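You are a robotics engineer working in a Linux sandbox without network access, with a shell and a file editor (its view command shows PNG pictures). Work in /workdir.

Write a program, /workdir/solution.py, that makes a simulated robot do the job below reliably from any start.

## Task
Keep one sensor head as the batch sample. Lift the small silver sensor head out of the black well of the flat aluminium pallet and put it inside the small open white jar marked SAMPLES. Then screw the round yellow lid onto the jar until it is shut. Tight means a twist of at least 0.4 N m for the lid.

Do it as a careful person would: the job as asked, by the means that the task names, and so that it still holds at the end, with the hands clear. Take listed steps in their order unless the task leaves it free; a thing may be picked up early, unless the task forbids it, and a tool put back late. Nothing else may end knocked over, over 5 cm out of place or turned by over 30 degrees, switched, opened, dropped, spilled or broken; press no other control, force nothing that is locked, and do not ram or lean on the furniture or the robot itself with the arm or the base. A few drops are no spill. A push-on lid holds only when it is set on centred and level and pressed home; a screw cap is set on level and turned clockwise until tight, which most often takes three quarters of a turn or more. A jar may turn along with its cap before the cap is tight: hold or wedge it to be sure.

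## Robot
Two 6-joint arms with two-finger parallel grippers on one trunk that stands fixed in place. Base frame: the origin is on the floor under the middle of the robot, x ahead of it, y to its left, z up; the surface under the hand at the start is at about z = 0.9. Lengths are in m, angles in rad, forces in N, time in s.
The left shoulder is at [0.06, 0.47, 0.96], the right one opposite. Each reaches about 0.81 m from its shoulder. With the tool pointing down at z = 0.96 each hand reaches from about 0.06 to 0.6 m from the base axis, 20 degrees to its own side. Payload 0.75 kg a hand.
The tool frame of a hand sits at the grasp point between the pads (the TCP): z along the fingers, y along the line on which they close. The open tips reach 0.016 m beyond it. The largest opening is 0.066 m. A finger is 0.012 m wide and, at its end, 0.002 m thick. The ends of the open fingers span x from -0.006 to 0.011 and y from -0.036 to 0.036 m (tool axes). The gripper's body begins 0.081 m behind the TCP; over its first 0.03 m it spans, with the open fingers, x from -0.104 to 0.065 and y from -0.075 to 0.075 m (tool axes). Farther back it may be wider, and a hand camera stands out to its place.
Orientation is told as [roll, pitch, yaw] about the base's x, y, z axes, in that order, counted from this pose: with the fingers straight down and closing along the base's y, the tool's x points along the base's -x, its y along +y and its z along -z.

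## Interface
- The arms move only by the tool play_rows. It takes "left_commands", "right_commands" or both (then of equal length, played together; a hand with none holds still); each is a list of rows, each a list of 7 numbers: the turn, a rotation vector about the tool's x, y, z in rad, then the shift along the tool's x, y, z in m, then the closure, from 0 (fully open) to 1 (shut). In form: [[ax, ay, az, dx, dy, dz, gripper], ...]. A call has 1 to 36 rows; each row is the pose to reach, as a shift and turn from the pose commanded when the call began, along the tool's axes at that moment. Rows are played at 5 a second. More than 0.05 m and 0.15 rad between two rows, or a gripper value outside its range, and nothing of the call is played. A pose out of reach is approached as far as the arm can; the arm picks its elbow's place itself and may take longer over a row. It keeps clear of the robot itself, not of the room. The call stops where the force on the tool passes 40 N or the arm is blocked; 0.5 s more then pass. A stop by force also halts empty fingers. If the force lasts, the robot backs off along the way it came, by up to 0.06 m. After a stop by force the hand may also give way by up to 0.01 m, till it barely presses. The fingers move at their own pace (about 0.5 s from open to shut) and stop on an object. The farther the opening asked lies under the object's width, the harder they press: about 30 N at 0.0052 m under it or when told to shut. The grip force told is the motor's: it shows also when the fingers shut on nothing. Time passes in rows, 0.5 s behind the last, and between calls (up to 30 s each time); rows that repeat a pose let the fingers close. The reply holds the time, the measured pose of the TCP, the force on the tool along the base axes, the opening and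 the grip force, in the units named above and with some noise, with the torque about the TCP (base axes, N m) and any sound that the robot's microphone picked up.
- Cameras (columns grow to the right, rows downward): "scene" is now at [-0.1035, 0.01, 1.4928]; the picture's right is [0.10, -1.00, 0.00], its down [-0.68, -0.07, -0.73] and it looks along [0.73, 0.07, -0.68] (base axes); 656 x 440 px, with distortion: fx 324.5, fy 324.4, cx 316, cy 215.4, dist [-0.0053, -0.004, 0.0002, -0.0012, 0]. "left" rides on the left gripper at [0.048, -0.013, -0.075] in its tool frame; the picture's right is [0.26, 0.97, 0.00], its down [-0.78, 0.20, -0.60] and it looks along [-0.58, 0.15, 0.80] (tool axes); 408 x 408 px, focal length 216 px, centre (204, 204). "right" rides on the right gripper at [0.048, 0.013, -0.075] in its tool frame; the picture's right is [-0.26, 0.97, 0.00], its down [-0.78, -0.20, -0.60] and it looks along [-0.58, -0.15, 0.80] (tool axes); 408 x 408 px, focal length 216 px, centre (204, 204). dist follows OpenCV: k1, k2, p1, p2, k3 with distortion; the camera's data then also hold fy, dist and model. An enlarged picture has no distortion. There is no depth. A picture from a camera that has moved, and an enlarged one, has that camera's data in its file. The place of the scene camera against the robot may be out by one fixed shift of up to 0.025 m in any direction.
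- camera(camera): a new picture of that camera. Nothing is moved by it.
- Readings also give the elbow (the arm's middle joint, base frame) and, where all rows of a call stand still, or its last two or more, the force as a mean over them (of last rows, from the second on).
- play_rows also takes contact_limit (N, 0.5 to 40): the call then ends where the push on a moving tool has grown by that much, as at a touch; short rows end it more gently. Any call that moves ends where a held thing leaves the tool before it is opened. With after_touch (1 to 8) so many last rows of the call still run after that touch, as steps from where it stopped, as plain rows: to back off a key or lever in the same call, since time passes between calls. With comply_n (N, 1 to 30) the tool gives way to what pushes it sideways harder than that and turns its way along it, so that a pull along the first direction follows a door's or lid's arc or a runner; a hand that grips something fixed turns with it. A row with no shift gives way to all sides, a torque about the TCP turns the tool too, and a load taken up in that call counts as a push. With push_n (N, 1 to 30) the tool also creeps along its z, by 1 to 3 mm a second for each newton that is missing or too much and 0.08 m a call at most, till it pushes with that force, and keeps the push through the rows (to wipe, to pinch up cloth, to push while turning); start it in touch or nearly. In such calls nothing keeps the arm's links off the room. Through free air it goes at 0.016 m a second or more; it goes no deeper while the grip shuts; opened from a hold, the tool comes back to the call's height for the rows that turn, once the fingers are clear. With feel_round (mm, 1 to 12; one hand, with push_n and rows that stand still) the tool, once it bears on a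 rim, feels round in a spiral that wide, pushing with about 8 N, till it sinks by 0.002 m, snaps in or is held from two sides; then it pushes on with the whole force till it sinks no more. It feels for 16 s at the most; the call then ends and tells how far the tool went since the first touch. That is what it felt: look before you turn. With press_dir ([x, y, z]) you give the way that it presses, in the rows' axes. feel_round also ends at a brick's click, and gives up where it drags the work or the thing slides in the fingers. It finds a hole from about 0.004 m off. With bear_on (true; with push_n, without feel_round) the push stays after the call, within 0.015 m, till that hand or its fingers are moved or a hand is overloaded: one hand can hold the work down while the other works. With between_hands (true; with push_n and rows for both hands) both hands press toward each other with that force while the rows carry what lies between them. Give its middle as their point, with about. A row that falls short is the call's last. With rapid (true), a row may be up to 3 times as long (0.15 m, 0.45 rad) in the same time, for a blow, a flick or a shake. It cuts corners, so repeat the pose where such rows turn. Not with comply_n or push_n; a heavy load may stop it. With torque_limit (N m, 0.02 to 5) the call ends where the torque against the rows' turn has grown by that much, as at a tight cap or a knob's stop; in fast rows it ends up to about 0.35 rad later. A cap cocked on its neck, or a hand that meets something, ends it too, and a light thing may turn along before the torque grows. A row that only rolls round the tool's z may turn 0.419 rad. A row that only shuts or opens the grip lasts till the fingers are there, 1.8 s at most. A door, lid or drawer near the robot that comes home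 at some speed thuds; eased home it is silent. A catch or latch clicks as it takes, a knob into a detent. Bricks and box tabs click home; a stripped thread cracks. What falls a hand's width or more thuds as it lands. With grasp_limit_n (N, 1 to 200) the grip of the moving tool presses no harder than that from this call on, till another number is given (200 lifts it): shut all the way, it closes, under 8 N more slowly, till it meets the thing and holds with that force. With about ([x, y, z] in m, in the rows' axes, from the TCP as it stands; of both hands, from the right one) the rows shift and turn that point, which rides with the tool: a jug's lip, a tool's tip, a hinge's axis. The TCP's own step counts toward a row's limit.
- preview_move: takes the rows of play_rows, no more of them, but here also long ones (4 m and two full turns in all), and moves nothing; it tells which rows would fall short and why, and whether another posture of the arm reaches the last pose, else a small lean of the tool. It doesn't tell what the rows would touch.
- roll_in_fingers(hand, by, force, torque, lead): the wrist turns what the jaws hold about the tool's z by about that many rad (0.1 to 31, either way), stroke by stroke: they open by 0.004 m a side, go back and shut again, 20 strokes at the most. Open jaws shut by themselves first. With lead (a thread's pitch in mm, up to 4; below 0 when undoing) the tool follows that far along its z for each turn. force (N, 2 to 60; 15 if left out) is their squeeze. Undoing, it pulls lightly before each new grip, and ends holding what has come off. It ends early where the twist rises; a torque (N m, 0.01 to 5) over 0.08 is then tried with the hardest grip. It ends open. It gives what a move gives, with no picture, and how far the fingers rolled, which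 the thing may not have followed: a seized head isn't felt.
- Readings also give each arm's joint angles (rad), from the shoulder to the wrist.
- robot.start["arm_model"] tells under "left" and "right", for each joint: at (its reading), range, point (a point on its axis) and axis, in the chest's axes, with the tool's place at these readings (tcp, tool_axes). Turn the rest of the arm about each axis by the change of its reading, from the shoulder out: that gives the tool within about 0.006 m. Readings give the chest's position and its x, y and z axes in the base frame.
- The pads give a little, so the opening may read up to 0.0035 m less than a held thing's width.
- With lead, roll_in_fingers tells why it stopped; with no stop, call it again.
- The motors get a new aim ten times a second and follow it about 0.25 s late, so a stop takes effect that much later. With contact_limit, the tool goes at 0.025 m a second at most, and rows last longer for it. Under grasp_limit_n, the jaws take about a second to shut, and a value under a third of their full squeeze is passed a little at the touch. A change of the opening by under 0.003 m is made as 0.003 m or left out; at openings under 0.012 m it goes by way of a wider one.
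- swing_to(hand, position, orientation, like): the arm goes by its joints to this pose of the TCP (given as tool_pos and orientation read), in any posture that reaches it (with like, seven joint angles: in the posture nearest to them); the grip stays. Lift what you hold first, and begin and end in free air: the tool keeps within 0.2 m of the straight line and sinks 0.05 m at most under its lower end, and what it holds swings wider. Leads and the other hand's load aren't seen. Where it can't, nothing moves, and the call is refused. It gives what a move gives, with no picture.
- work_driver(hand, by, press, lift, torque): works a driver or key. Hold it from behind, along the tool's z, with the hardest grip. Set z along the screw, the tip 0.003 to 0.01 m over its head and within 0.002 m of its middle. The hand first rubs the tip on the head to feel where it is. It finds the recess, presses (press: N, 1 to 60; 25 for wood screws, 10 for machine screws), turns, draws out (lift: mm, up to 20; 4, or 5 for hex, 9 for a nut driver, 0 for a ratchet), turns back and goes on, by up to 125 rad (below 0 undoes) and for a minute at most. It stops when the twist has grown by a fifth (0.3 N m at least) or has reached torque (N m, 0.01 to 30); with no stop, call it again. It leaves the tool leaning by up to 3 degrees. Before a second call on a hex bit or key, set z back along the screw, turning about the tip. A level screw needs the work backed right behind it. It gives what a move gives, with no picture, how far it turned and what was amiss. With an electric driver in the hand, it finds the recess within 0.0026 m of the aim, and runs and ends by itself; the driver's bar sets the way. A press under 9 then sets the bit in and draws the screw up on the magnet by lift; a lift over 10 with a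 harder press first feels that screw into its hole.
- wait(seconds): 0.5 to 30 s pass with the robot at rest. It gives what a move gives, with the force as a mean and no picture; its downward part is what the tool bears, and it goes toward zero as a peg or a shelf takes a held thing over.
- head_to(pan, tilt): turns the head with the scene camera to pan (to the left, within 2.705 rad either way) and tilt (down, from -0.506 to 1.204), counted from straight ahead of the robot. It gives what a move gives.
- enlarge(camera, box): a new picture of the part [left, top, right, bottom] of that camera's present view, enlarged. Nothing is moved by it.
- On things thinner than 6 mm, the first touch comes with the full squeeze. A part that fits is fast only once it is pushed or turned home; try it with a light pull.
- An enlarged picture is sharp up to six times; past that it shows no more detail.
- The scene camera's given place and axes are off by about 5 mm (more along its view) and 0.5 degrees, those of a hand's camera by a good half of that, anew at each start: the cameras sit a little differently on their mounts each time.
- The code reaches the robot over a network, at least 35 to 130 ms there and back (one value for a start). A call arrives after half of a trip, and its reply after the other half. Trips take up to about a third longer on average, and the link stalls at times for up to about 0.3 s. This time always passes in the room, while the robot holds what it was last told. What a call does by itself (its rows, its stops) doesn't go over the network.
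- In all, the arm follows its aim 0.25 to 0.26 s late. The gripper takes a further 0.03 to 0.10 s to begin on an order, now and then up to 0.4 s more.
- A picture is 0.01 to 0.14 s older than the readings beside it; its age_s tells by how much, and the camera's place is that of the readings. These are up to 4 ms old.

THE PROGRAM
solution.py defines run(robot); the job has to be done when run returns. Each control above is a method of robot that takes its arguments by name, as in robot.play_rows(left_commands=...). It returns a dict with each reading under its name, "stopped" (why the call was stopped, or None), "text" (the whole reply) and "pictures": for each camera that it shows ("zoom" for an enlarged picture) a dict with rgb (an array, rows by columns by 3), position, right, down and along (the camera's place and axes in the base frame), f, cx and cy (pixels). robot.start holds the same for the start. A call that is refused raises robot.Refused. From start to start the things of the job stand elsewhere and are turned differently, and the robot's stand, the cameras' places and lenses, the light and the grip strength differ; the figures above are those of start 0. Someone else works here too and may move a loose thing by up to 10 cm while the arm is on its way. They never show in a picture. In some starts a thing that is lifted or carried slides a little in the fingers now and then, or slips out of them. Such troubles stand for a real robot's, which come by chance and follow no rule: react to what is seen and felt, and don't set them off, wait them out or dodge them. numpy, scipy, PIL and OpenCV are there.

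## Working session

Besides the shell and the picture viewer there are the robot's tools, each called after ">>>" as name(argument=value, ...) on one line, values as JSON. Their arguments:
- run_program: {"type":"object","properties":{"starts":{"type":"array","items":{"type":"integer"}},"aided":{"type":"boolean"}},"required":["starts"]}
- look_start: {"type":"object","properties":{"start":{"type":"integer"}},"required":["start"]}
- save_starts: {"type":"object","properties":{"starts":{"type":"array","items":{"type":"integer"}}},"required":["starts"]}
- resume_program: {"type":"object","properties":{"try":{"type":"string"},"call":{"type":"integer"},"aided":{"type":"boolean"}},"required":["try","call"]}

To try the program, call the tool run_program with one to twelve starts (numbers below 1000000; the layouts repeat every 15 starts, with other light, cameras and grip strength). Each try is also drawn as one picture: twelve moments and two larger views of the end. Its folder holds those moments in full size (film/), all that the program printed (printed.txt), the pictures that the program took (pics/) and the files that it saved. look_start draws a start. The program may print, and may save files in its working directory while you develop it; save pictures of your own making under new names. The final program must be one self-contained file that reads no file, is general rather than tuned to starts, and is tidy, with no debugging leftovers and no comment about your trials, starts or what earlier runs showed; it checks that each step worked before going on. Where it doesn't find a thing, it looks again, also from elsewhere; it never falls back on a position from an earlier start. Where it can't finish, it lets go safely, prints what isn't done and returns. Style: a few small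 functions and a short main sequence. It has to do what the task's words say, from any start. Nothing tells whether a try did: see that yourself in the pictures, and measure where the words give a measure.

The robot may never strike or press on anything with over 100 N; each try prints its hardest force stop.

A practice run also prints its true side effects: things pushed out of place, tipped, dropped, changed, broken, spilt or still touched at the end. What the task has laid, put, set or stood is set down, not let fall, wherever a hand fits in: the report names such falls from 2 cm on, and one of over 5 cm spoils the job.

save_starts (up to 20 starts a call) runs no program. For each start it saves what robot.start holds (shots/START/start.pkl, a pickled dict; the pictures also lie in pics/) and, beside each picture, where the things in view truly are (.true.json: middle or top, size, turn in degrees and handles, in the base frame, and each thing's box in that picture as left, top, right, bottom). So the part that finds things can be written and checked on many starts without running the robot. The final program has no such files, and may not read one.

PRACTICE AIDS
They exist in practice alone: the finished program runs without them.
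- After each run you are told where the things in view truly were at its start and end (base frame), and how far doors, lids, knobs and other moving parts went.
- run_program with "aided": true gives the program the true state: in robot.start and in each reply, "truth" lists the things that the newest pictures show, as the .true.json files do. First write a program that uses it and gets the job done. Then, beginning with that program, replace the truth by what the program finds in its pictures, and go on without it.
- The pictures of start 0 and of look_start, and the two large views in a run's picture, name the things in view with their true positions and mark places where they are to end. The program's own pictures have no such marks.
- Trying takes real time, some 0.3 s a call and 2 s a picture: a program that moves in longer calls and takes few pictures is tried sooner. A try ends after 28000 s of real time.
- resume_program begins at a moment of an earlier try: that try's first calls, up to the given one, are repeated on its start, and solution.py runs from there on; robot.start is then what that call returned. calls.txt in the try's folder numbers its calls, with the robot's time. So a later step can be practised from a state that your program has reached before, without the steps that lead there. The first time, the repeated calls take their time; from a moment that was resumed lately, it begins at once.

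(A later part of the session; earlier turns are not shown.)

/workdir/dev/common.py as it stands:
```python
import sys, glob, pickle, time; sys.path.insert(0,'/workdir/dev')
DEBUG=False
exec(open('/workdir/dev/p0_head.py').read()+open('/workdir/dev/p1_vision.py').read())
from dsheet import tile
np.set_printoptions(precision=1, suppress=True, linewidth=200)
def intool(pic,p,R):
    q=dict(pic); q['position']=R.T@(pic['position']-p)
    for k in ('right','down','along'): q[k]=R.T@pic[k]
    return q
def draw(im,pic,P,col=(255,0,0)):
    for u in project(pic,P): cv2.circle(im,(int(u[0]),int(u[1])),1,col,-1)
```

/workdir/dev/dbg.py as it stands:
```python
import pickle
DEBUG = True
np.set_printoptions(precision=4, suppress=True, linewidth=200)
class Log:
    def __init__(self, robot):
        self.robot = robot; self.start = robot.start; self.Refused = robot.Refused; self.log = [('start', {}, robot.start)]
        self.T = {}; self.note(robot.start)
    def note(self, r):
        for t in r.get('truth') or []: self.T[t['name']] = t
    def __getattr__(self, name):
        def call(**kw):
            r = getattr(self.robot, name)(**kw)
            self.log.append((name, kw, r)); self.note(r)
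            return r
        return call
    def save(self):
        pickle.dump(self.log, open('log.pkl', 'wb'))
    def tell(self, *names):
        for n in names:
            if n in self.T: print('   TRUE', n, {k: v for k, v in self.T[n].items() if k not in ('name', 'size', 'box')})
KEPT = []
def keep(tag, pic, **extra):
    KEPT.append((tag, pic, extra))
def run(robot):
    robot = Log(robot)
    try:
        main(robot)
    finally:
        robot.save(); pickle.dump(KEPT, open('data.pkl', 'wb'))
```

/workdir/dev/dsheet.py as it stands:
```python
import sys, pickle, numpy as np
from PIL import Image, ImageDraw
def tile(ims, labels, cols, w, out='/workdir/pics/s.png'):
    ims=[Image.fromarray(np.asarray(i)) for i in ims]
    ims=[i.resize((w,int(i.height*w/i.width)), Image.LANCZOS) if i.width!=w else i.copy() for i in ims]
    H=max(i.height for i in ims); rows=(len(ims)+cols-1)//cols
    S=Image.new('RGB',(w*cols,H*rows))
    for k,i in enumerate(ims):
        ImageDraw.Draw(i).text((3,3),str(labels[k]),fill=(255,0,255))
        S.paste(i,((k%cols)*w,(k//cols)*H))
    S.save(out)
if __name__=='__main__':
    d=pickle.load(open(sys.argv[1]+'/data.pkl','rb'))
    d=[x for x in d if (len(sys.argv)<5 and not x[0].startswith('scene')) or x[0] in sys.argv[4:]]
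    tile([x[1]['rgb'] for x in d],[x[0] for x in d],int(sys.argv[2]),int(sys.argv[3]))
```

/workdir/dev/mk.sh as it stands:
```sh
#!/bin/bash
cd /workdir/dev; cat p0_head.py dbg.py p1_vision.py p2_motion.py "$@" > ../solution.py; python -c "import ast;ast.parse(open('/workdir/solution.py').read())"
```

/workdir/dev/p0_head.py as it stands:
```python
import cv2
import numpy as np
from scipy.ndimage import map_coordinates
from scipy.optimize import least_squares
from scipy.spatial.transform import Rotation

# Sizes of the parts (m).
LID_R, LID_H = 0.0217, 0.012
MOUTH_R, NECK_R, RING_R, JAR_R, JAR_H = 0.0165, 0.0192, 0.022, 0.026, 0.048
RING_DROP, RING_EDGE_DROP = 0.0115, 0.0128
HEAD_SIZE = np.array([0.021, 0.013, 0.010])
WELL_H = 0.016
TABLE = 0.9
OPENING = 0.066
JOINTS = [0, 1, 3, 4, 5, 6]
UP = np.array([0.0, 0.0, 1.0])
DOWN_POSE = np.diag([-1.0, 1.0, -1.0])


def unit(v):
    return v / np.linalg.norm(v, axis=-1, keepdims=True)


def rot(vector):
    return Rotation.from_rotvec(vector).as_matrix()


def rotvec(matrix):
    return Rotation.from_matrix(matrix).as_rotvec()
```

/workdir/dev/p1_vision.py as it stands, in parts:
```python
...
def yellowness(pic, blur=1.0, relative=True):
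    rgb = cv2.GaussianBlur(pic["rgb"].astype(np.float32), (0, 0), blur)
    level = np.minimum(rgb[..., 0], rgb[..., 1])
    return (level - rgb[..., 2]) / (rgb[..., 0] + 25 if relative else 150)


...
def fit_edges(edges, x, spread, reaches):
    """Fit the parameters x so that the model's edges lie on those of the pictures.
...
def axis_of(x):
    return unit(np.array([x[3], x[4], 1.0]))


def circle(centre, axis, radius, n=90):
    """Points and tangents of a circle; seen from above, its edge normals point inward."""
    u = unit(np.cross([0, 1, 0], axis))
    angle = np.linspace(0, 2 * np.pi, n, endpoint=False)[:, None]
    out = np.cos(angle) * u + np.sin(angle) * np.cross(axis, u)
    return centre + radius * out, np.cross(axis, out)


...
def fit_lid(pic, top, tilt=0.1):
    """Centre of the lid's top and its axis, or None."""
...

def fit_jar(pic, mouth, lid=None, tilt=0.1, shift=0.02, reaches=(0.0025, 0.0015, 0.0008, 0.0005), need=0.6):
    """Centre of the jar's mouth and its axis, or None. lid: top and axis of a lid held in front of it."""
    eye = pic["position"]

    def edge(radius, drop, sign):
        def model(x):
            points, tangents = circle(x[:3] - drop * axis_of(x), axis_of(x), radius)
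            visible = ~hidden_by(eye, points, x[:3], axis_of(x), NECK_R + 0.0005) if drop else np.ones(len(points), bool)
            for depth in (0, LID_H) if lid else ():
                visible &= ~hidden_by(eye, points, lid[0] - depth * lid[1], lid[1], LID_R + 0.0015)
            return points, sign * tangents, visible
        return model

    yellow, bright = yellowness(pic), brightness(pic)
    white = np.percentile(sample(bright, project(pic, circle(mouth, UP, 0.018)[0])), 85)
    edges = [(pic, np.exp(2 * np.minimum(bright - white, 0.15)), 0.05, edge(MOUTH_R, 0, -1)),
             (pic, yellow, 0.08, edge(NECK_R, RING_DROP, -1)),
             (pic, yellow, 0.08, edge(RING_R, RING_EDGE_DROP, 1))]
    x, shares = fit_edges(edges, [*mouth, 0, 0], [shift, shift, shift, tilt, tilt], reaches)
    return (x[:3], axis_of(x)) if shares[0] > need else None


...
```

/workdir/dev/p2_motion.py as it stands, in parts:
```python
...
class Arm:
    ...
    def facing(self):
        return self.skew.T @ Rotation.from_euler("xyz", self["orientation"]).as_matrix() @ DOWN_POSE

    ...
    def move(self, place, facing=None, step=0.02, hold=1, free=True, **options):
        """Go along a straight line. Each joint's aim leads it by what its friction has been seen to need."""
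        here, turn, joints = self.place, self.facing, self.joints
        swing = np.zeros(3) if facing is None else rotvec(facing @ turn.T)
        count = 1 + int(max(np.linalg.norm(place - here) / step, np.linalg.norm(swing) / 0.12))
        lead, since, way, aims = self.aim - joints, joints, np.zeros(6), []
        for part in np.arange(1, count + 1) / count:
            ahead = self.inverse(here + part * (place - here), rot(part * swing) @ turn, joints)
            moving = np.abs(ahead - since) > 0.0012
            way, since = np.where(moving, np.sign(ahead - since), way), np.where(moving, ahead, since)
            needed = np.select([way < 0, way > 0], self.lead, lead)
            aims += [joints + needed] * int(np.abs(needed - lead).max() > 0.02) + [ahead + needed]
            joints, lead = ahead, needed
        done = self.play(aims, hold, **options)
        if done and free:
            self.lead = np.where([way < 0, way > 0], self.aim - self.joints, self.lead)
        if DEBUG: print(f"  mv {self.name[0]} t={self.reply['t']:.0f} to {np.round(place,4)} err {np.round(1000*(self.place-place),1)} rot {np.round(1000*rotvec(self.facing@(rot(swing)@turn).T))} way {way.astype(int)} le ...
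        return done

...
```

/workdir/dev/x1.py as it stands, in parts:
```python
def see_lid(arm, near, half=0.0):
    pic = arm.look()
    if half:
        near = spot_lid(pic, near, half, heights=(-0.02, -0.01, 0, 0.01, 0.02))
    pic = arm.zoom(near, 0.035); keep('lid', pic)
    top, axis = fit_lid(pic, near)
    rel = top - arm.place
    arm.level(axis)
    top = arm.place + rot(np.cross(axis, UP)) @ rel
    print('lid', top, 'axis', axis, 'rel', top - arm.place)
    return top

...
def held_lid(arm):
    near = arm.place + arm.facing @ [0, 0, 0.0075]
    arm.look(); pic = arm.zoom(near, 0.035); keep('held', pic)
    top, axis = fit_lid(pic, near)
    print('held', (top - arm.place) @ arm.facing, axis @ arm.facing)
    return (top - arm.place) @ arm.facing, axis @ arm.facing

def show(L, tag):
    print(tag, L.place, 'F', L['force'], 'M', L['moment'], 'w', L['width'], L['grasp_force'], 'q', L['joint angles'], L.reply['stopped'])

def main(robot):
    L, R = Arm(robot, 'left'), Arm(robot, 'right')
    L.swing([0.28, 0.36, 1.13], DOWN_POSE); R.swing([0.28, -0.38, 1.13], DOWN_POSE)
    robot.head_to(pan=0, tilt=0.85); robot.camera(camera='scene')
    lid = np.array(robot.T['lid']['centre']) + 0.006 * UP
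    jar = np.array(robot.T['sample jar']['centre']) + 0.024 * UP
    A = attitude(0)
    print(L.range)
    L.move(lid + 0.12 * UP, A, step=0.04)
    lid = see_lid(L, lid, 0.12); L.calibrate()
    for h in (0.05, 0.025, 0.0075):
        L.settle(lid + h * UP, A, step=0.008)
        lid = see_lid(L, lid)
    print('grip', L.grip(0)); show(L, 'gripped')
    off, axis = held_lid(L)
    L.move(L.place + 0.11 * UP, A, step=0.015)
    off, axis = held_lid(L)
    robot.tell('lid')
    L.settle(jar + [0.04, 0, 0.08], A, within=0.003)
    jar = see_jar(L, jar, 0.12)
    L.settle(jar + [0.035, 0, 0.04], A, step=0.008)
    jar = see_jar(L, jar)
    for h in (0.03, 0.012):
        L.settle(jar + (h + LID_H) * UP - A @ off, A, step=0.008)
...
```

```bash
cd /workdir; head -40 runs/007_start4/printed.txt; python - <<'EOF'
import pickle,numpy as np
np.set_printoptions(precision=4,suppress=True,linewidth=200)
L=pickle.load(open('runs/007_start4/log.pkl','rb'))
for n,kw,r in L:
    if n in('play_rows','swing_to'): print(n,r['t'],r['left_tool_pos'],r['left_joint angles'],len(kw.get('left_commands',[])), r['text'][:150].replace('\n',' | ') if 'short' in r['text'] or 'reach' in r['text'] else '')
EOF
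```

```text
[[-3.0543  3.0543]
 [-1.8151  1.2217]
 [ 0.0349  3.1067]
 [-3.0543  3.0543]
 [-1.8326  2.1991]
 [-3.0543  3.0543]]
  mv l t=7 to [0.46  0.1   1.032] err [ -2.9   1.3 -10. ] rot [13. 14.  2.] way [ 1  1 -1 -1  1  1] lead [   2   61 -150   -4   73    0] F [-13.5  13.4  -5.2] w 0.0661 
lid score 0.9825518
lid [0.4584 0.0991 0.9135] axis [-0.0359 -0.0473  0.9982] rel [ 0.0013 -0.0022 -0.1085]
camera shift [-0.0013 -0.0014  0.0014]
  mv l t=11 to [0.4584 0.0991 0.9635] err [-0.5  0.3 -1.7] rot [4. 6. 1.] way [ 1 -1  1 -1 -1  1] lead [  2 -54   8  -5  -9   0] F [ 27.3 -25.5   6.7] w 0.0661 
  mv l t=12 to [0.4584 0.0991 0.9635] err [-0.6  1.2 -1. ] rot [3. 1. 1.] way [ 0 -1  1 -1 -1  0] lead [  3 -49  -4  -4  -4  -1] F [ 27.3 -25.3   5.7] w 0.0661 
  mv l t=13 to [0.4584 0.0991 0.9635] err [ 6.5 -6.9  3.2] rot [-0.  4.  5.] way [ 0  1 -1  1  1  0] lead [  3 -11  -6   1  -2  -2] F [-25.4  25.8  -9.1] w 0.0661 
  mv l t=14 to [0.4584 0.0991 0.9635] err [-0.  -0.5  0. ] rot [-0. -0. -1.] way [ 0 -1  1 -1 -1  0] lead [  2 -51  -1  -4  -5  -1] F [ 26.7 -25.7   6.1] w 0.0661 
lid [0.4601 0.0974 0.9123] axis [-0.0133 -0.0053  0.9999] rel [ 0.0017 -0.0012 -0.0512]
  mv l t=16 to [0.4601 0.0974 0.9373] err [1.7 0.1 4.6] rot [-6. -7. -0.] way [ 1  0  1 -1 -1  1] lead [  4 -47   7  -4  -8   3] F [ 22.6 -21.    4.5] w 0.0661 
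  mv l t=17 to [0.4601 0.0974 0.9373] err [ 0.5 -0.3  0.3] rot [-1. -9. -0.] way [ 1  1  1  0 -1  1] lead [ 3 -7  0  2  2  1] F [ 5.5 -5.4  7.2] w 0.0661 
lid [0.46   0.0972 0.9125] axis [-0.0078  0.0008  1.    ] rel [-0.0006  0.0001 -0.0251]
  mv l t=19 to [0.46   0.0972 0.92  ] err [-1.4 -1.2  1.6] rot [ 0.  5. -1.] way [ 0  1  1  0 -1  1] lead [ 0 -9  9 -1 -9  1] F [ 5.3 -5.2  7.4] w 0.0661 
  mv l t=20 to [0.46   0.0972 0.92  ] err [ 0.2  1.6 -2.7] rot [ 2. -1.  2.] way [-1 -1  1 -1 -1  0] lead [ -2 -48  -6  -1   2  -1] F [ 23.6 -24.4   2.6] w 0.0661 
  mv l t=21 to [0.46   0.0972 0.92  ] err [-2.1 -0.3 -1. ] rot [ 6.  3. -5.] way [ 1  1 -1  1  1 -1] lead [ -1  -8 -10   4  -4  -3] F [-20.8  21.7  -5. ] w 0.0661 
  mv l t=22 to [0.46   0.0972 0.92  ] err [-1.7  0.  -0.9] rot [ 2.  5. -5.] way [-1  0 -1  1 -1  0] lead [ -4  -7 -15   2   1   1] F [-15.4  14.9  -2.9] w 0.0661 
lid [0.4602 0.0971 0.9121] axis [-0.0039 -0.0008  1.    ] rel [ 0.0019 -0.0001 -0.007 ]
grip 0.0429
gripped [0.4585 0.0973 0.919 ] F [-14.6  14.7   0.6] M [-0.27 -0.19 -0.06] w 0.0429 23.2 q [ 0.778  0.742  0.     0.906 -0.073  1.496  0.782] None
held [-0.0019  0.      0.0067] [ 0.011  -0.0004 -0.9999]
  mv l t=27 to [0.4585 0.0973 1.029 ] err [ 0.9 -0.4  0.3] rot [-8. -5.  4.] way [ 1  1 -1 -1  1 -1] lead [  0 -12  -6  -4  -1  -7] F [-5.1  5.2 -0.1] w 0.0429 
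held [ 0.0009 -0.0005  0.0058] [ 0.1312 -0.058  -0.9897]
   TRUE lid {'centre': [0.463, 0.1, 1.017], 'yaw': -92.0, 'tilt': 1, 'foot_top_z': [1.01, 1.023]}
  mv l t=28 to [0.429 0.06  1.028] err [ -0.4   5.6 -23.6] rot [24. 21.  1.] way [ 1  1 -1 -1  1  1] lead [   6   32 -170   -6   86   -4] F [ 12.2 -13.7  -0.2] w 0.0429 
  mv l t=30 to [0.429 0.06  1.028] err [-21.   20.9  -6.3] rot [67. 64. -8.] way [ 1 -1  1  1  1  1] lead [  4 -41 -25   0   5   1] F [ 7.2 -7.6 -4. ] w 0.0429 
  mv l t=31 to [0.429 0.06  1.028] err [ 3.7 -2.6 20. ] rot [-84. -77.  13.] way [-1  1 -1 -1 -1  1] lead [  -3  111 -245   -4  113  -10] F [-13.2  14.7  -7.2] w 0.0429 
  mv l t=33 to [0.429 0.06  1.028] err [ -2.    4.4 -64.7] rot [76. 67. -9.] way [ 0  1  1  1  1 -1] lead [ 0 -8 -6  1  4 -2] F [ 5.6 -8.4  6.7] w 0.0429 
jar score 0.4647602
jar [0.392  0.0569 0.931 ] axis [0.1242 0.0049 0.9922] rel [-0.035  -0.0075 -0.0323]
  mv l t=36 to [0.427  0.0569 0.971 ] err [ 13.9 -12.8  41.2] rot [-146. -133.  -11.] way [-1  1 -1  1  1  1] lead [  -1  153 -419    3  214    6] F [ 22.7 -26.9   8.4] w 0.0426 
  mv l t=38 to [0.427  0.0569 0.971 ] err [-7.2  7.8 -1.5] rot [-4. -4. -6.] way [ 1  1 -1  1  1  1] lead [   3  327 -763    4  389   14] F [ 18.9 -21.1   2. ] w 0.0426 
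  mv l t=39 to [0.427  0.0569 0.971 ] err [-24.   25.5  -6.6] rot [-8. -7.  3.] way [ 0  1 -1  1  1  1] lead [    2   664 -1419     6   719    15] F [ 17.3 -18.9   4.9] w 0.0426 
  mv l t=41 to [0.427  0.0569 0.971 ] err [-79.1  86.5  -9.8] rot [-85. -68.   8.] way [-1  1 -1  0  1  0] lead [0 0 0 0 0 0] F [ 3.1 -3.3  4. ] w 0.0426 stopped in row 7 (left hand): the force on the tool passed its limit at 40 N (the readings are from after the stop); the commanded pose is now the measured one
Traceback (most recent call last):
swing_to 1.4 [0.2834, 0.3573, 1.1254] [0.468, -0.323, 0.0, 1.686, 0.0, 1.803, 0.466] 0 
swing_to 3.1 [0.2831, 0.3585, 1.1243] [0.464, -0.325, 0.0, 1.691, 0.0, 1.801, 0.463] 0 
play_rows 7.2 [0.4571, 0.1013, 1.022] [0.749, 0.876, 0.0, 0.3, 0.0, 1.984, 0.75] 11 
play_rows 10.6 [0.4579, 0.0994, 0.9618] [0.771, 0.745, 0.0, 0.756, -0.056, 1.655, 0.766] 10 
play_rows 11.6 [0.4578, 0.1003, 0.9625] [0.771, 0.738, 0.0, 0.764, -0.059, 1.649, 0.766] 2 
play_rows 12.8 [0.4649, 0.0922, 0.9667] [0.771, 0.813, 0.0, 0.613, -0.056, 1.726, 0.766] 3 
play_rows 14.1 [0.4584, 0.0986, 0.9635] [0.771, 0.742, 0.0, 0.756, -0.058, 1.651, 0.766] 4 
play_rows 15.9 [0.4618, 0.0975, 0.9419] [0.775, 0.74, 0.0, 0.831, -0.073, 1.564, 0.773] 5 
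play_rows 17.1 [0.4606, 0.0971, 0.9376] [0.778, 0.74, 0.0, 0.845, -0.077, 1.553, 0.778] 3 
play_rows 18.7 [0.4586, 0.096, 0.9216] [0.78, 0.744, 0.0, 0.894, -0.073, 1.504, 0.782] 4 
play_rows 19.9 [0.4602, 0.0988, 0.9173] [0.777, 0.74, 0.0, 0.915, -0.079, 1.485, 0.784] 3 
play_rows 21.1 [0.4579, 0.0969, 0.919] [0.782, 0.74, 0.0, 0.906, -0.079, 1.497, 0.782] 3 
play_rows 22.0 [0.4583, 0.0972, 0.9191] [0.78, 0.742, 0.0, 0.906, -0.075, 1.497, 0.78] 2 
play_rows 23.6 [0.4585, 0.0973, 0.919] [0.778, 0.742, 0.0, 0.906, -0.073, 1.496, 0.782] 3 
play_rows 26.6 [0.4594, 0.0969, 1.0293] [0.78, 0.901, 0.0, 0.229, -0.086, 1.997, 0.745] 11 
play_rows 28.2 [0.4286, 0.0656, 1.0044] [0.862, 0.895, 0.0, 0.326, -0.086, 1.951, 0.831] 4 
play_rows 29.8 [0.408, 0.0809, 1.0217] [0.869, 0.784, 0.0, 0.483, -0.08, 1.967, 0.836] 5 
play_rows 31.2 [0.4327, 0.0574, 1.048] [0.866, 0.827, 0.0, 0.311, -0.087, 1.89, 0.84] 4 
play_rows 33.0 [0.427, 0.0644, 0.9633] [0.864, 0.916, 0.0, 0.431, -0.082, 1.895, 0.834] 6 
play_rows 35.8 [0.4409, 0.0441, 1.0122] [0.836, 0.84, 0.0, 0.412, 0.014, 1.772, 0.833] 5 
play_rows 37.8 [0.4198, 0.0647, 0.9695] [0.84, 0.824, 0.0, 0.585, 0.016, 1.806, 0.838] 7 
play_rows 39.0 [0.403, 0.0824, 0.9644] [0.841, 0.66, 0.0, 0.901, 0.016, 1.648, 0.846] 3 
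play_rows 41.3 [0.3479, 0.1434, 0.9612] [0.84, 0.272, 0.0, 1.543, 0.021, 1.297, 0.845] 7 
```

```bash
cd /workdir; cat > dev/ks.py <<'EOF'
import sys,pickle; sys.path.insert(0,'/workdir/dev')
from dsheet import tile
d=pickle.load(open(sys.argv[1]+'/data.pkl','rb'))
d=[(f'{i} {x[0]}',x[1]['rgb']) for i,x in enumerate(d) if len(sys.argv)<5 or x[0] in sys.argv[4:] or str(i) in sys.argv[4:]]
tile([x[1] for x in d],[x[0] for x in d],int(sys.argv[2]),int(sys.argv[3]))
EOF
python dev/ks.py runs/007_start4 3 408 3 4 5
```

```text
(no output)
```

View /workdir/pics/s.png

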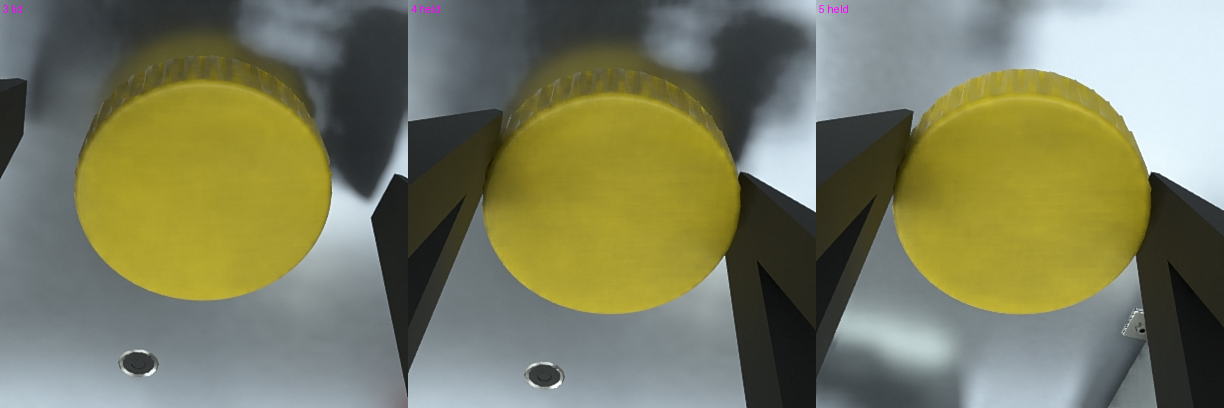

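```bash
cd /workdir; python - <<'EOF'
s=open('dev/p2_motion.py').read()
s=s.replace("""            self.lead = np.where([way < 0, way > 0], self.aim - self.joints, self.lead)
""","""            self.lead = np.clip(np.where([way < 0, way > 0], self.aim - self.joints, self.lead), *LEAD_LIMITS)
""")
open('dev/p2_motion.py','w').write(s)
s=open('dev/p0_head.py').read()
s=s.replace("JOINTS = [0, 1, 3, 4, 5, 6]\n","JOINTS = [0, 1, 3, 4, 5, 6]\nLEAD_LIMITS = np.array([[-15, -110, -30, -15, -20, -15], [15, 20, 20, 15, 15, 15]]) / 1000\n")
open('dev/p0_head.py','w').write(s)
s=open('dev/p1_vision.py').read()
s=s.replace('''def fit_jar(''','''def fit_held_lid(pic, top, axis):
    """The same for a lid in the air, by its outline: the far half of its top and the near half of its foot."""
    def half(drop, side):
        def model(x):
            points, tangents = circle(x[:3] - drop * axis_of(x), axis_of(x), LID_R)
            toward = unit(np.cross(axis_of(x), np.cross(pic["position"] - x[:3], axis_of(x))))
            return points, tangents, side * np.cross(tangents, axis_of(x)) @ toward > (0.6 if drop else 0.1)
        return model

    yellow = yellowness(pic, relative=False)
    edges = [(pic, yellow, 0.08, half(0, -1)), (pic, yellow, 0.08, half(LID_H, 1))]
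    x, shares = fit_edges(edges, [*top, *axis[:2] / axis[2]], [0.01, 0.01, 0.01, 0.1, 0.1], (0.004, 0.002, 0.001, 0.0005))
    if DEBUG: print('held shares', shares)
    return (x[:3], axis_of(x)) if shares[0] > 0.3 and shares[1] > 0.15 else None


def fit_jar(''')
open('dev/p1_vision.py','w').write(s)
s=open('dev/x1.py').read()
s=s.replace("top, axis = fit_lid(pic, near)\n    print('held'","top, axis = fit_held_lid(pic, near, -arm.facing[:,2])\n    print('held'")
open('dev/x1.py','w').write(s)
EOF
cat > dev/an9.py <<'EOF'
from common import *
d=pickle.load(open('/workdir/runs/007_start4/data.pkl','rb'))
for i in (4,5):
    pic=d[i][1]
    near=pic['position']+ (pic['along'])*0.097
    Rt=None
    top,axis=fit_lid(pic,np.array([0.46,0.097,0.912+(0.111 if i==5 else 0)]))
    t2,a2=fit_held_lid(pic,np.array([0.46,0.097,0.912+(0.111 if i==5 else 0)]),UP)
    print(1000*top,1000*axis,1000*t2,1000*a2)
EOF
cd dev; python an9.py; ./mk.sh x1.py
```

```text
[460.3  97.3 912.3] [  -2.1    0.3 1000. ] [465.7  98.8 908.9] [125.7  30.6 991.6]
[ 458.5   96.4 1023.5] [-137.3  -50.3  989.2] [ 461.6   97.4 1022.5] [  -6.8    4.5 1000. ]
```

>>> run_program(starts=[2], aided=true)

```text
start 2: the program crashed; ended at 15 s after 22 calls; force stops 0; side effects: sample jar/cap is still touched; picture: runs/008_start2/film.png
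truly, at the start (base frame, m): sensor head middle [0.47, -0.04, 0.921], turned -90.0 degrees; sample jar middle [0.321, 0.133, 0.924], turned -148.0 degrees; lid middle [0.41, 0.2, 0.906], turned -90.0 degrees; red emergency stop button middle [0.548, 0.345, 0.965], slid to 0.0 (shut 0.0, open 0.006); blue reset button middle [0.553, 0.425, 0.95], slid to -0.0 (shut 0.0, open 0.003); main switch middle [0.607, 0.335, 0.954], turned to 90.0 degrees (shut 0.0, open 90.0); black camera button middle [0.553, 0.475, 0.95], slid to -0.0 (shut 0.0, open 0.003); conveyor switch middle [0.607, 0.395, 0.954], turned to 0.0 degrees (shut 0.0, open 70.0); transfer switch middle [0.607, 0.455, 0.954], turned to 0.0 degrees (shut 0.0, open 70.0); white gauge button middle [0.553, 0.525, 0.95], slid to -0.0 (shut 0.0, open 0.003); glue dose dial middle [0.607, 0.515, 0.954], turned to 55.0 degrees (shut 0.0, open 110.0); conveyor pallet middle [0.47, -0.04, 0.912], turned -90.0 degrees
truly, at the end (base frame, m): sensor head middle [0.47, -0.04, 0.921], turned -90.0 degrees; sample jar middle [0.338, 0.057, 0.924], turned -145.0 degrees; lid middle [0.41, 0.2, 0.906], turned -90.0 degrees; top right drawer middle [0.427, 0.032, 0.748], slid to 0.0 (shut 0.0, open 0.36); main switch middle [0.607, 0.335, 0.954], turned to 90.0 degrees (shut 0.0, open 90.0); conveyor pallet middle [0.47, -0.04, 0.912], turned -90.0 degrees; curing drawer middle [0.71, 0.135, 0.927], slid to 0.0 (shut 0.0, open 0.115); cure time dial middle [0.72, 0.18, 1.019], turned to 0.0 degrees (shut 0.0, open 110.0); middle right drawer middle [0.42, 0.032, 0.583], slid to 0.0 (shut 0.0, open 0.36); ring binder middle [0.5, 0.46, 0.644], turned -90.0 degrees; shuttle switch middle [0.607, 0.575, 0.954],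 turned to 0.0 degrees (shut 0.0, open 70.0)
truly, parts that move: red emergency stop button slides from 0 (shut) to 6 (open) mm: 0 at the start, 0 to 0 on the way, 0 at the end; blue reset button slides from 0 (shut) to 3 (open) mm: -0 at the start, -0 to -0 on the way, -0 at the end; main switch turns from 0 (shut) to 90 (open) degrees: 90 at the start, 90 to 90 on the way, 90 at the end; black camera button slides from 0 (shut) to 3 (open) mm: -0 at the start, -0 to -0 on the way, -0 at the end; conveyor switch turns from 0 (shut) to 70 (open) degrees: 0 at the start, 0 to 0 on the way, 0 at the end; transfer switch turns from 0 (shut) to 70 (open) degrees: 0 at the start, 0 to 0 on the way, 0 at the end; white gauge button slides from 0 (shut) to 3 (open) mm: -0 at the start, -0 to -0 on the way, -0 at the end; glue dose dial turns from 0 (shut) to 110 (open) degrees: 55 at the start, 55 to 55 on the way, 55 at the end
[[-3.0543  3.0543]
 [-1.8151  1.2217]
 [ 0.0349  3.1067]
 [-3.0543  3.0543]
 [-1.8326  2.1991]
 [-3.0543  3.0543]]
  mv l t=6 to [0.41  0.2   1.032] err [-1.1  0.5 -6.6] rot [10. 16.  2.] way [ 1  1 -1  0 -1  1] lead [  4  -5 -14  -2  -5   2] F [-10.6  10.4  -5.6] w 0.066 
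lid score 0.9779953
lid [0.4198 0.209  0.9057] axis [ 0.003 -0.089  0.996] rel [ 0.0109  0.0085 -0.1197]
camera shift [ 0.0038 -0.0025 -0.0044]
  mv l t=9 to [0.4198 0.209  0.9557] err [-0.9  0.2 -2. ] rot [ 3. -0. -2.] way [ 1  1  1 -1 -1  1] lead [ 2 -5 -1 -2  0  2] F [0.6 0.2 5.2] w 0.066 
  mv l t=10 to [0.4198 0.209  0.9557] err [ 0.4 -0.5  0.1] rot [-2.  2.  5.] way [-1  0 -1  1  1  0] lead [-3 -7 -9  1  2 -1] F [-12.4   9.4  -3.3] w 0.066 
lid [0.4154 0.2071 0.9112] axis [-0.005   0.0029  1.    ] rel [-0.0048 -0.0014 -0.0446]
  mv l t=12 to [0.4154 0.2071 0.9362] err [-0.5  0.2  0.9] rot [ 3.  2. -3.] way [ 1  1  1 -1 -1  1] lead [ 2 -4  1  0 -6  4] F [ 1.7 -0.7  5.6] w 0.066 
lid [0.4154 0.2073 0.9108] axis [-0.0067 -0.002   1.    ] rel [ 0.0005  0.     -0.0263]
  mv l t=13 to [0.4154 0.2073 0.9183] err [ 0.5 -0.4 -0.8] rot [-3. -1.  2.] way [ 1  1  1 -1 -1  1] lead [ 2 -5  0 -2 -1  3] F [ 1.2 -0.2  5.1] w 0.066 
lid [0.4158 0.207  0.9106] axis [-0.0022 -0.001   1.    ] rel [-0.0001  0.0001 -0.0069]
grip 0.0428
gripped [0.4159 0.207  0.9168] F [-2.4  2.   3.6] M [-0.08 -0.37 -0.03] w 0.0428 27.2 q [ 0.67   0.387  0.     1.522 -0.079  1.281  0.696] None
held shares [np.float64(0.4777777777777778), np.float64(0.13333333333333333)]
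Traceback (most recent call last):
  File "solution.py", line 59, in run
    main(robot)
    ~~~~^^^^^^^
  File "solution.py", line 503, in main
    off, axis = held_lid(L)
                ~~~~~~~~^^^
  File "solution.py", line 482, in held_lid
    top, axis = fit_held_lid(pic, near, -arm.facing[:,2])
    ^^^^^^^^^
TypeError: cannot unpack non-iterable NoneType object
```

```bash
cd /workdir; python - <<'EOF'
s=open('dev/x1.py').read()
s=s.replace("show(L, 'gripped')\n    off, axis = held_lid(L)\n","show(L, 'gripped')\n")
s=s.replace("    print(L.range)\n","")
open('dev/x1.py','w').write(s)
s=open('dev/dbg.py').read()
s=s.replace("DEBUG = True\n","""DEBUG = True
import builtins
_out = open('dbg.txt', 'w', buffering=1)
def print(*a, **k): builtins.print(*a, **k, file=_out)
""")
open('dev/dbg.py','w').write(s)
EOF
dev/mk.sh x1.py
```

```text
(no output)
```

>>> run_program(starts=[2], aided=true)

```text
start 2: the program ran to its end; ended at 42 s after 55 calls; force stops 0; side effects: sample jar/cap is still touched; picture: runs/009_start2/film.png
truly, at the start (base frame, m): sensor head middle [0.47, -0.04, 0.921], turned -90.0 degrees; sample jar middle [0.321, 0.133, 0.924], turned -148.0 degrees; lid middle [0.41, 0.2, 0.906], turned -90.0 degrees; red emergency stop button middle [0.548, 0.345, 0.965], slid to 0.0 (shut 0.0, open 0.006); blue reset button middle [0.553, 0.425, 0.95], slid to -0.0 (shut 0.0, open 0.003); main switch middle [0.607, 0.335, 0.954], turned to 90.0 degrees (shut 0.0, open 90.0); black camera button middle [0.553, 0.475, 0.95], slid to -0.0 (shut 0.0, open 0.003); conveyor switch middle [0.607, 0.395, 0.954], turned to 0.0 degrees (shut 0.0, open 70.0); transfer switch middle [0.607, 0.455, 0.954], turned to 0.0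 degrees (shut 0.0, open 70.0); white gauge button middle [0.553, 0.525, 0.95], slid to -0.0 (shut 0.0, open 0.003); glue dose dial middle [0.607, 0.515, 0.954], turned to 55.0 degrees (shut 0.0, open 110.0); conveyor pallet middle [0.47, -0.04, 0.912], turned -90.0 degrees
truly, at the end (base frame, m): sensor head middle [0.47, -0.04, 0.921], turned -90.0 degrees; sample jar middle [0.323, 0.132, 0.924], turned -148.0 degrees; lid middle [0.322, 0.132, 0.948], turned -91.0 degrees; conveyor pallet middle [0.47, -0.04, 0.912], turned -90.0 degrees; top right drawer middle [0.427, 0.032, 0.748], slid to 0.0 (shut 0.0, open 0.36); main switch middle [0.607, 0.335, 0.954], turned to 90.0 degrees (shut 0.0, open 90.0); conveyor switch middle [0.607, 0.395, 0.954], turned to 0.0 degrees (shut 0.0, open 70.0); curing drawer middle [0.71, 0.135, 0.927], slid to 0.0 (shut 0.0, open 0.115); middle right drawer middle [0.42, 0.032, 0.583], slid to 0.0 (shut 0.0, open 0.36); cure time dial middle [0.72, 0.18, 1.019], turned to 0.0 degrees (shut 0.0, open 110.0); transfer switch middle [0.607, 0.455, 0.954], turned to 0.0 degrees (shut 0.0, open 70.0)
truly, parts that move: red emergency stop button slides from 0 (shut) to 6 (open) mm: 0 at the start, 0 to 0 on the way, 0 at the end; blue reset button slides from 0 (shut) to 3 (open) mm: -0 at the start, -0 to -0 on the way, -0 at the end; main switch turns from 0 (shut) to 90 (open) degrees: 90 at the start, 90 to 90 on the way, 90 at the end; black camera button slides from 0 (shut) to 3 (open) mm: -0 at the start, -0 to -0 on the way, -0 at the end; conveyor switch turns from 0 (shut) to 70 (open) degrees: 0 at the start, 0 to 0 on the way, 0 at the end; transfer switch turns from 0 (shut) to 70 (open) degrees: 0 at the start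, 0 to 0 on the way, 0 at the end; white gauge button slides from 0 (shut) to 3 (open) mm: -0 at the start, -0 to -0 on the way, -0 at the end; glue dose dial turns from 0 (shut) to 110 (open) degrees: 55 at the start, 55 to 55 on the way, 55 at the end
```

```bash
cd /workdir; d=$(ls -d runs/* | tail -1); sed -n '/^gripped/,$p' $d/dbg.txt | cut -c1-220; python dev/ks.py $d 4 300 jar seat
```

```text
gripped [0.4145 0.207  0.9161] F [ 1.4 -1.3  5.1] M [0.21 0.23 0.04] w 0.0425 27.1 q [ 0.674  0.386  0.     1.529 -0.084  1.276  0.695] None
  mv l t=24 to [0.4145 0.207  1.0261] err [-0.1 -0.6 -0.7] rot [ 1.  1. -2.] way [ 0 -1 -1  1  1 -1] lead [ -1 -41 -10   1   2  -2] F [ 1.6 -0.2 -7. ] w 0.0425 
held shares [np.float64(0.4666666666666667), np.float64(0.28888888888888886)]
held [-0.0003  0.0005  0.0052] [-0.0213  0.0036 -0.9998]
   TRUE lid {'centre': [0.409, 0.2, 1.016], 'yaw': -91.0, 'tilt': 0, 'foot_top_z': [1.01, 1.022]}
  mv l t=26 to [0.361 0.133 1.028] err [ 0.3  0.6 -0.1] rot [ 4. -0. -2.] way [ 1  1 -1  1  1  1] lead [ 3 -8 -9  4 -1  5] F [-3.6  5.1 -0.6] w 0.0425 
jar score 1.0
jar [0.3287 0.1406 0.9471] axis [-0.0112 -0.0096  0.9999] rel [-0.0326  0.007  -0.0808]
  mv l t=29 to [0.3637 0.1406 0.9871] err [-0.7  1.6  0.9] rot [7. 4. 5.] way [-1 -1  1 -1 -1  1] lead [ -1 -41   2  -2  -8   0] F [ 12.3 -14.7   3. ] w 0.0425 
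  mv l t=30 to [0.3637 0.1406 0.9871] err [-0.5 -0.7  0.7] rot [-3.  3. -2.] way [ 0  0  1  1 -1 -1] lead [ -1 -41   5   0 -10   1] F [  8.3 -11.1   1.2] w 0.0425 
jar [0.3286 0.1416 0.9468] axis [0.0007 0.0014 1.    ] rel [-0.0346  0.0017 -0.041 ]
  mv l t=32 to [0.3283 0.1411 0.9939] err [-0.3 -0.8 -0.2] rot [-4. -2. -3.] way [ 1 -1  1  0 -1  1] lead [  2 -39   2  -1  -5   2] F [ 12.  -13.6   3.1] w 0.0425 
held shares [np.float64(0.4666666666666667), np.float64(0.2777777777777778)]
held [-0.0002  0.0004  0.0054] [-0.0042  0.0021 -1.    ]
jar [0.3299 0.1409 0.9461] axis [-0.0078  0.0056  1.    ] rel [ 0.0019  0.0006 -0.0476]
   TRUE lid {'centre': [0.319, 0.133, 0.985], 'yaw': -91.0, 'tilt': 0, 'foot_top_z': [0.978, 0.991]}
   TRUE sample jar {'centre': [0.321, 0.133, 0.924], 'yaw': -148.0, 'tilt': 0, 'foot_top_z': [0.9, 0.948]}
  mv l t=34 to [0.3284 0.1412 0.9762] err [-0.  -0.1  1.6] rot [-2. -2. -1.] way [-1  1  1 -1 -1  1] lead [-1 -5  4 -2 -7  3] F [ 0.  -2.   5.7] w 0.0425 
held shares [np.float64(0.4666666666666667), np.float64(0.2222222222222222)]
held [-0.0004  0.0004  0.0056] [-0.0113  0.0005 -0.9999]
cannot unpack non-iterable NoneType object
   TRUE lid {'centre': [0.32, 0.133, 0.968], 'yaw': -91.0, 'tilt': 1, 'foot_top_z': [0.962, 0.974]}
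   TRUE sample jar {'centre': [0.321, 0.133, 0.924], 'yaw': -148.0, 'tilt': 0, 'foot_top_z': [0.9, 0.948]}
  mv l t=36 to [0.3283 0.1412 0.9673] err [ 0.4 -0.  -0.1] rot [-2. -1.  0.] way [ 0  1  1  0 -1  1] lead [ 0 -5  3 -2 -4  3] F [ 1.1 -1.6  5.9] w 0.0428 
h=0.003 [0.3287 0.1412 0.9672] F [ 1.1 -1.6  5.9] M [ 0.25  0.2  -0.05] w 0.0428 27.1 q [ 0.922  0.295  0.     1.491 -0.077  1.421  0.934] None
   TRUE lid {'centre': [0.32, 0.133, 0.958], 'yaw': -91.0, 'tilt': 0, 'foot_top_z': [0.951, 0.964]}
   TRUE sample jar {'centre': [0.321, 0.133, 0.924], 'yaw': -148.0, 'tilt': 0, 'foot_top_z': [0.9, 0.948]}
  mv l t=38 to [0.3283 0.1412 0.9623] err [ 0.3 -0.1  0.9] rot [-4. -3.  2.] way [ 0  1  1  0 -1  1] lead [ 0 -2  2 -2 -1  1] F [-1.   0.4  6.5] w 0.0428 
h=-0.002 [0.3286 0.1411 0.9632] F [-1.   0.4  6.5] M [-0.27 -0.13  0.01] w 0.0428 26.7 q [ 0.922  0.297  0.     1.501 -0.079  1.407  0.937] None
   TRUE lid {'centre': [0.32, 0.133, 0.954], 'yaw': -90.0, 'tilt': 0, 'foot_top_z': [0.948, 0.96]}
   TRUE sample jar {'centre': [0.321, 0.133, 0.924], 'yaw': -148.0, 'tilt': 1, 'foot_top_z': [0.9, 0.948]}
  mv l t=39 to [0.3283 0.1412 0.9583] err [ 1.6 -1.1  4.4] rot [-10.  -8.   3.] way [ 0  1  1  0 -1  0] lead [ 1  1 10 -1 -4  1] F [ 4.7 -5.7 14.1] w 0.0428 
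h=-0.006 [0.3299 0.1401 0.9627] F [ 4.7 -5.7 14.1] M [0.04 0.07 0.08] w 0.0428 26.8 q [ 0.922  0.297  0.     1.503 -0.08   1.398  0.937] None
   TRUE lid {'centre': [0.321, 0.132, 0.953], 'yaw': -91.0, 'tilt': 1, 'foot_top_z': [0.947, 0.96]}
   TRUE sample jar {'centre': [0.322, 0.132, 0.925], 'yaw': -147.0, 'tilt': 3, 'foot_top_z': [0.899, 0.95]}
  mv l t=40 to [0.3283 0.1412 0.9523] err [ 1.6 -1.   5.8] rot [-11. -11.   3.] way [ 0  1  1  0 -1  0] lead [ 1  5 10  1 -4 -1] F [ 5.5 -5.9 15.8] w 0.0428 
h=-0.012 [0.3299 0.1402 0.9581] F [ 5.5 -5.9 15.8] M [0.19 0.43 0.04] w 0.0428 27.1 q [ 0.922  0.298  0.     1.517 -0.082  1.381  0.939] None
   TRUE lid {'centre': [0.321, 0.132, 0.949], 'yaw': -91.0, 'tilt': 2, 'foot_top_z': [0.942, 0.956]}
   TRUE sample jar {'centre': [0.322, 0.132, 0.924], 'yaw': -148.0, 'tilt': 2, 'foot_top_z': [0.899, 0.949]}
  mv l t=42 to [0.3283 0.1412 0.9443] err [ 2.5 -1.1 13.2] rot [-20. -22.   3.] way [ 0  1  1  1 -1  0] lead [ 2 18 15  6 -9 -2] F [ 5.9 -4.8 24.2] w 0.0428 
h=-0.02 [0.3308 0.1401 0.9575] F [ 5.9 -4.8 24.2] M [0.38 0.45 0.05] w 0.0428 27.2 q [ 0.922  0.291  0.     1.527 -0.086  1.361  0.941] None
   TRUE lid {'centre': [0.322, 0.132, 0.948], 'yaw': -91.0, 'tilt': 1, 'foot_top_z': [0.942, 0.955]}
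   TRUE sample jar {'centre': [0.323, 0.132, 0.924], 'yaw': -148.0, 'tilt': 1, 'foot_top_z': [0.899, 0.948]}
calls 55
```

```bash
cd /workdir; cat > dev/x2.py <<'EOF'
def main(robot):
    print([k for k in robot.start])
    def rep(r, tag):
        print(tag, r['t'], r['left_tool_pos'], r['left_orientation'], 'F', r['left_force'], 'M', r['left_moment'], 'q6', r['left_joint angles'][6], r['left_width'], r['stopped'])
        keep(tag, robot.camera(camera='left')['pictures']['left']); robot.tell('lid', 'sample jar')
    for k in range(9):
        rows = [[0, 0, 0.1 * i, 0, 0, 0, 1] for i in range(1, 5)]
        r = robot.play_rows(left_commands=rows, torque_limit=0.3)
        rep(r, f'k{k}')
    print(r['text'])
EOF
dev/mk.sh x2.py; tail -3 runs/009_start2/calls.txt | cut -c1-200
```

```text
53 40.5 s camera
54 42.3 s play_rows
55 42.4 s camera
```

>>> resume_program(try="009_start2", call=55, aided=true)

```text
start 2: the program ran to its end; ended at 56 s after 18 calls; force stops 0; side effects: sample jar/cap is still touched; picture: runs/010_start2/film.png
truly, at the start (base frame, m): sensor head middle [0.47, -0.04, 0.921], turned -90.0 degrees; sample jar middle [0.321, 0.133, 0.924], turned -148.0 degrees; lid middle [0.41, 0.2, 0.906], turned -90.0 degrees; red emergency stop button middle [0.548, 0.345, 0.965], slid to 0.0 (shut 0.0, open 0.006); blue reset button middle [0.553, 0.425, 0.95], slid to -0.0 (shut 0.0, open 0.003); main switch middle [0.607, 0.335, 0.954], turned to 90.0 degrees (shut 0.0, open 90.0); black camera button middle [0.553, 0.475, 0.95], slid to -0.0 (shut 0.0, open 0.003); conveyor switch middle [0.607, 0.395, 0.954], turned to 0.0 degrees (shut 0.0, open 70.0); transfer switch middle [0.607, 0.455, 0.954], turned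 to 0.0 degrees (shut 0.0, open 70.0); white gauge button middle [0.553, 0.525, 0.95], slid to -0.0 (shut 0.0, open 0.003); glue dose dial middle [0.607, 0.515, 0.954], turned to 55.0 degrees (shut 0.0, open 110.0); conveyor pallet middle [0.47, -0.04, 0.912], turned -90.0 degrees
truly, at the end (base frame, m): sensor head middle [0.47, -0.04, 0.921], turned -90.0 degrees; sample jar middle [0.319, 0.129, 0.924], turned -164.0 degrees; lid middle [0.318, 0.13, 0.947], turned 63.0 degrees; conveyor pallet middle [0.47, -0.04, 0.912], turned -90.0 degrees; top right drawer middle [0.427, 0.032, 0.748], slid to 0.0 (shut 0.0, open 0.36); conveyor switch middle [0.607, 0.395, 0.954], turned to 0.0 degrees (shut 0.0, open 70.0); curing drawer middle [0.71, 0.135, 0.927], slid to 0.0 (shut 0.0, open 0.115); middle right drawer middle [0.42, 0.032, 0.583], slid to 0.0 (shut 0.0, open 0.36); cure time dial middle [0.72, 0.18, 1.019], turned to 0.0 degrees (shut 0.0, open 110.0); transfer switch middle [0.607, 0.455, 0.954], turned to 0.0 degrees (shut 0.0, open 70.0)
truly, parts that move: red emergency stop button slides from 0 (shut) to 6 (open) mm: 0 at the start, 0 to 0 on the way, 0 at the end; blue reset button slides from 0 (shut) to 3 (open) mm: -0 at the start, -0 to -0 on the way, -0 at the end; main switch turns from 0 (shut) to 90 (open) degrees: 90 at the start, 90 to 90 on the way, 90 at the end; black camera button slides from 0 (shut) to 3 (open) mm: -0 at the start, -0 to -0 on the way, -0 at the end; conveyor switch turns from 0 (shut) to 70 (open) degrees: 0 at the start, 0 to 0 on the way, 0 at the end; transfer switch turns from 0 (shut) to 70 (open) degrees: 0 at the start, 0 to 0 on the way, 0 at the end; white gauge button slides from 0 (shut) to 3 (open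) mm: -0 at the start, -0 to -0 on the way, -0 at the end; glue dose dial turns from 0 (shut) to 110 (open) degrees: 55 at the start, 55 to 55 on the way, 55 at the end
```

```bash
cd /workdir; d=$(ls -d runs/* | tail -1); cat $d/dbg.txt | cut -c1-420; python dev/ks.py $d 5 240
```

```text
['stopped', 'text', 't', 'left_tool_pos', 'left_orientation', 'left_force', 'left_moment', 'left_width', 'left_grasp_force', 'left_joint angles', 'left_elbow', 'right_tool_pos', 'right_orientation', 'right_force', 'right_moment', 'right_width', 'right_grasp_force', 'right_joint angles', 'right_elbow', 'chest position', 'chest axes', 'head pan, tilt', 'taken', 'truth', 'pictures', 'arm_model']
k0 43.8 [0.331, 0.1398, 0.9573] [0.087, -0.01, -0.387] F [1.8, -0.9, 21.7] M [0.16, 0.4, 0.17] q6 0.553 0.0428 None
   TRUE lid {'centre': [0.323, 0.131, 0.948], 'yaw': -113.0, 'tilt': 1, 'foot_top_z': [0.942, 0.954]}
   TRUE sample jar {'centre': [0.323, 0.131, 0.924], 'yaw': -150.0, 'tilt': 1, 'foot_top_z': [0.899, 0.948]}
k1 45.2 [0.331, 0.1395, 0.957] [0.084, 0.023, -0.789] F [0.9, 1.5, 16.8] M [-0.02, 0.09, 0.09] q6 0.15 0.0428 None
   TRUE lid {'centre': [0.322, 0.13, 0.948], 'yaw': -136.0, 'tilt': 1, 'foot_top_z': [0.941, 0.954]}
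   TRUE sample jar {'centre': [0.323, 0.13, 0.924], 'yaw': -151.0, 'tilt': 1, 'foot_top_z': [0.899, 0.948]}
k2 46.7 [0.331, 0.1395, 0.9568] [0.068, 0.054, -1.191] F [3.1, -3.0, 19.5] M [-0.13, 0.37, 0.14] q6 -0.253 0.0428 None
   TRUE lid {'centre': [0.322, 0.13, 0.948], 'yaw': -159.0, 'tilt': 1, 'foot_top_z': [0.941, 0.954]}
   TRUE sample jar {'centre': [0.322, 0.13, 0.924], 'yaw': -153.0, 'tilt': 1, 'foot_top_z': [0.899, 0.948]}
k3 48.1 [0.331, 0.1395, 0.9567] [0.042, 0.075, -1.585] F [1.9, -0.5, 18.5] M [-0.13, 0.37, 0.16] q6 -0.648 0.0428 None
   TRUE lid {'centre': [0.321, 0.13, 0.947], 'yaw': 178.0, 'tilt': 1, 'foot_top_z': [0.941, 0.954]}
   TRUE sample jar {'centre': [0.322, 0.13, 0.924], 'yaw': -154.0, 'tilt': 1, 'foot_top_z': [0.899, 0.949]}
k4 49.6 [0.331, 0.1394, 0.9566] [0.009, 0.084, -1.988] F [2.3, -2.9, 19.5] M [-0.08, 0.39, 0.12] q6 -1.049 0.0428 None
   TRUE lid {'centre': [0.321, 0.13, 0.947], 'yaw': 155.0, 'tilt': 2, 'foot_top_z': [0.941, 0.954]}
   TRUE sample jar {'centre': [0.322, 0.13, 0.924], 'yaw': -155.0, 'tilt': 2, 'foot_top_z': [0.899, 0.949]}
k5 51.0 [0.3309, 0.1392, 0.9564] [-0.024, 0.08, -2.393] F [3.8, -3.2, 19.8] M [0.02, 0.42, 0.11] q6 -1.454 0.0428 None
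   TRUE lid {'centre': [0.32, 0.13, 0.947], 'yaw': 132.0, 'tilt': 2, 'foot_top_z': [0.94, 0.954]}
   TRUE sample jar {'centre': [0.321, 0.129, 0.924], 'yaw': -157.0, 'tilt': 2, 'foot_top_z': [0.899, 0.949]}
k6 52.6 [0.3305, 0.1386, 0.9561] [-0.053, 0.063, -2.796] F [4.5, -4.1, 20.9] M [-0.11, 0.37, 0.17] q6 -1.854 0.0428 None
   TRUE lid {'centre': [0.32, 0.13, 0.947], 'yaw': 109.0, 'tilt': 2, 'foot_top_z': [0.94, 0.954]}
   TRUE sample jar {'centre': [0.32, 0.129, 0.924], 'yaw': -159.0, 'tilt': 2, 'foot_top_z': [0.899, 0.95]}
k7 54.1 [0.3299, 0.1381, 0.9561] [-0.073, 0.04, 3.087] F [4.0, -5.4, 19.2] M [0.0, 0.19, 0.09] q6 -2.251 0.0428 None
   TRUE lid {'centre': [0.319, 0.129, 0.947], 'yaw': 86.0, 'tilt': 2, 'foot_top_z': [0.94, 0.954]}
   TRUE sample jar {'centre': [0.32, 0.129, 0.924], 'yaw': -162.0, 'tilt': 2, 'foot_top_z': [0.899, 0.95]}
k8 55.6 [0.3293, 0.1377, 0.9558] [-0.081, 0.007, 2.688] F [0.4, 0.1, 15.2] M [-0.25, 0.04, 0.05] q6 -2.651 0.0428 None
   TRUE lid {'centre': [0.318, 0.13, 0.947], 'yaw': 63.0, 'tilt': 2, 'foot_top_z': [0.94, 0.954]}
   TRUE sample jar {'centre': [0.319, 0.129, 0.924], 'yaw': -164.0, 'tilt': 2, 'foot_top_z': [0.899, 0.95]}
t: 55.6
left_tool_pos: [0.3293, 0.1377, 0.9558]
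left_orientation: [-0.081, 0.007, 2.688]
left_force: [0.4, 0.1, 15.2]
left_moment: [-0.25, 0.04, 0.05]
left_width: 0.0428
left_grasp_force: 26.7
left_joint angles: [0.925, 0.291, 0.0, 1.534, -0.077, 1.347, -2.651]
left_elbow: [0.1459, 0.3559, 1.2301]
right_tool_pos: [0.2811, -0.3795, 1.1257]
right_orientation: [-0.007, 0.016, -0.002]
right_force: [2.4, 0.9, 0.5]
right_moment: [0.01, 0.02, 0.04]
right_width: 0.066
right_grasp_force: 0.1
right_joint angles: [0.389, -0.363, 0.0, 1.719, 0.0, 1.803, 0.389]
right_elbow: [0.013, -0.489, 1.262]
left joints allow a turn about the tool's z of: [0.349, -5.585]
chest position: [-0.0, -0.0001, 0.9601]
chest axes: [[1.0, 0.0, 0.0001], [0.0, 1.0, 0.0001], [-0.0001, -0.0001, 1.0]]
head pan, tilt: [0.0, 0.85]
```

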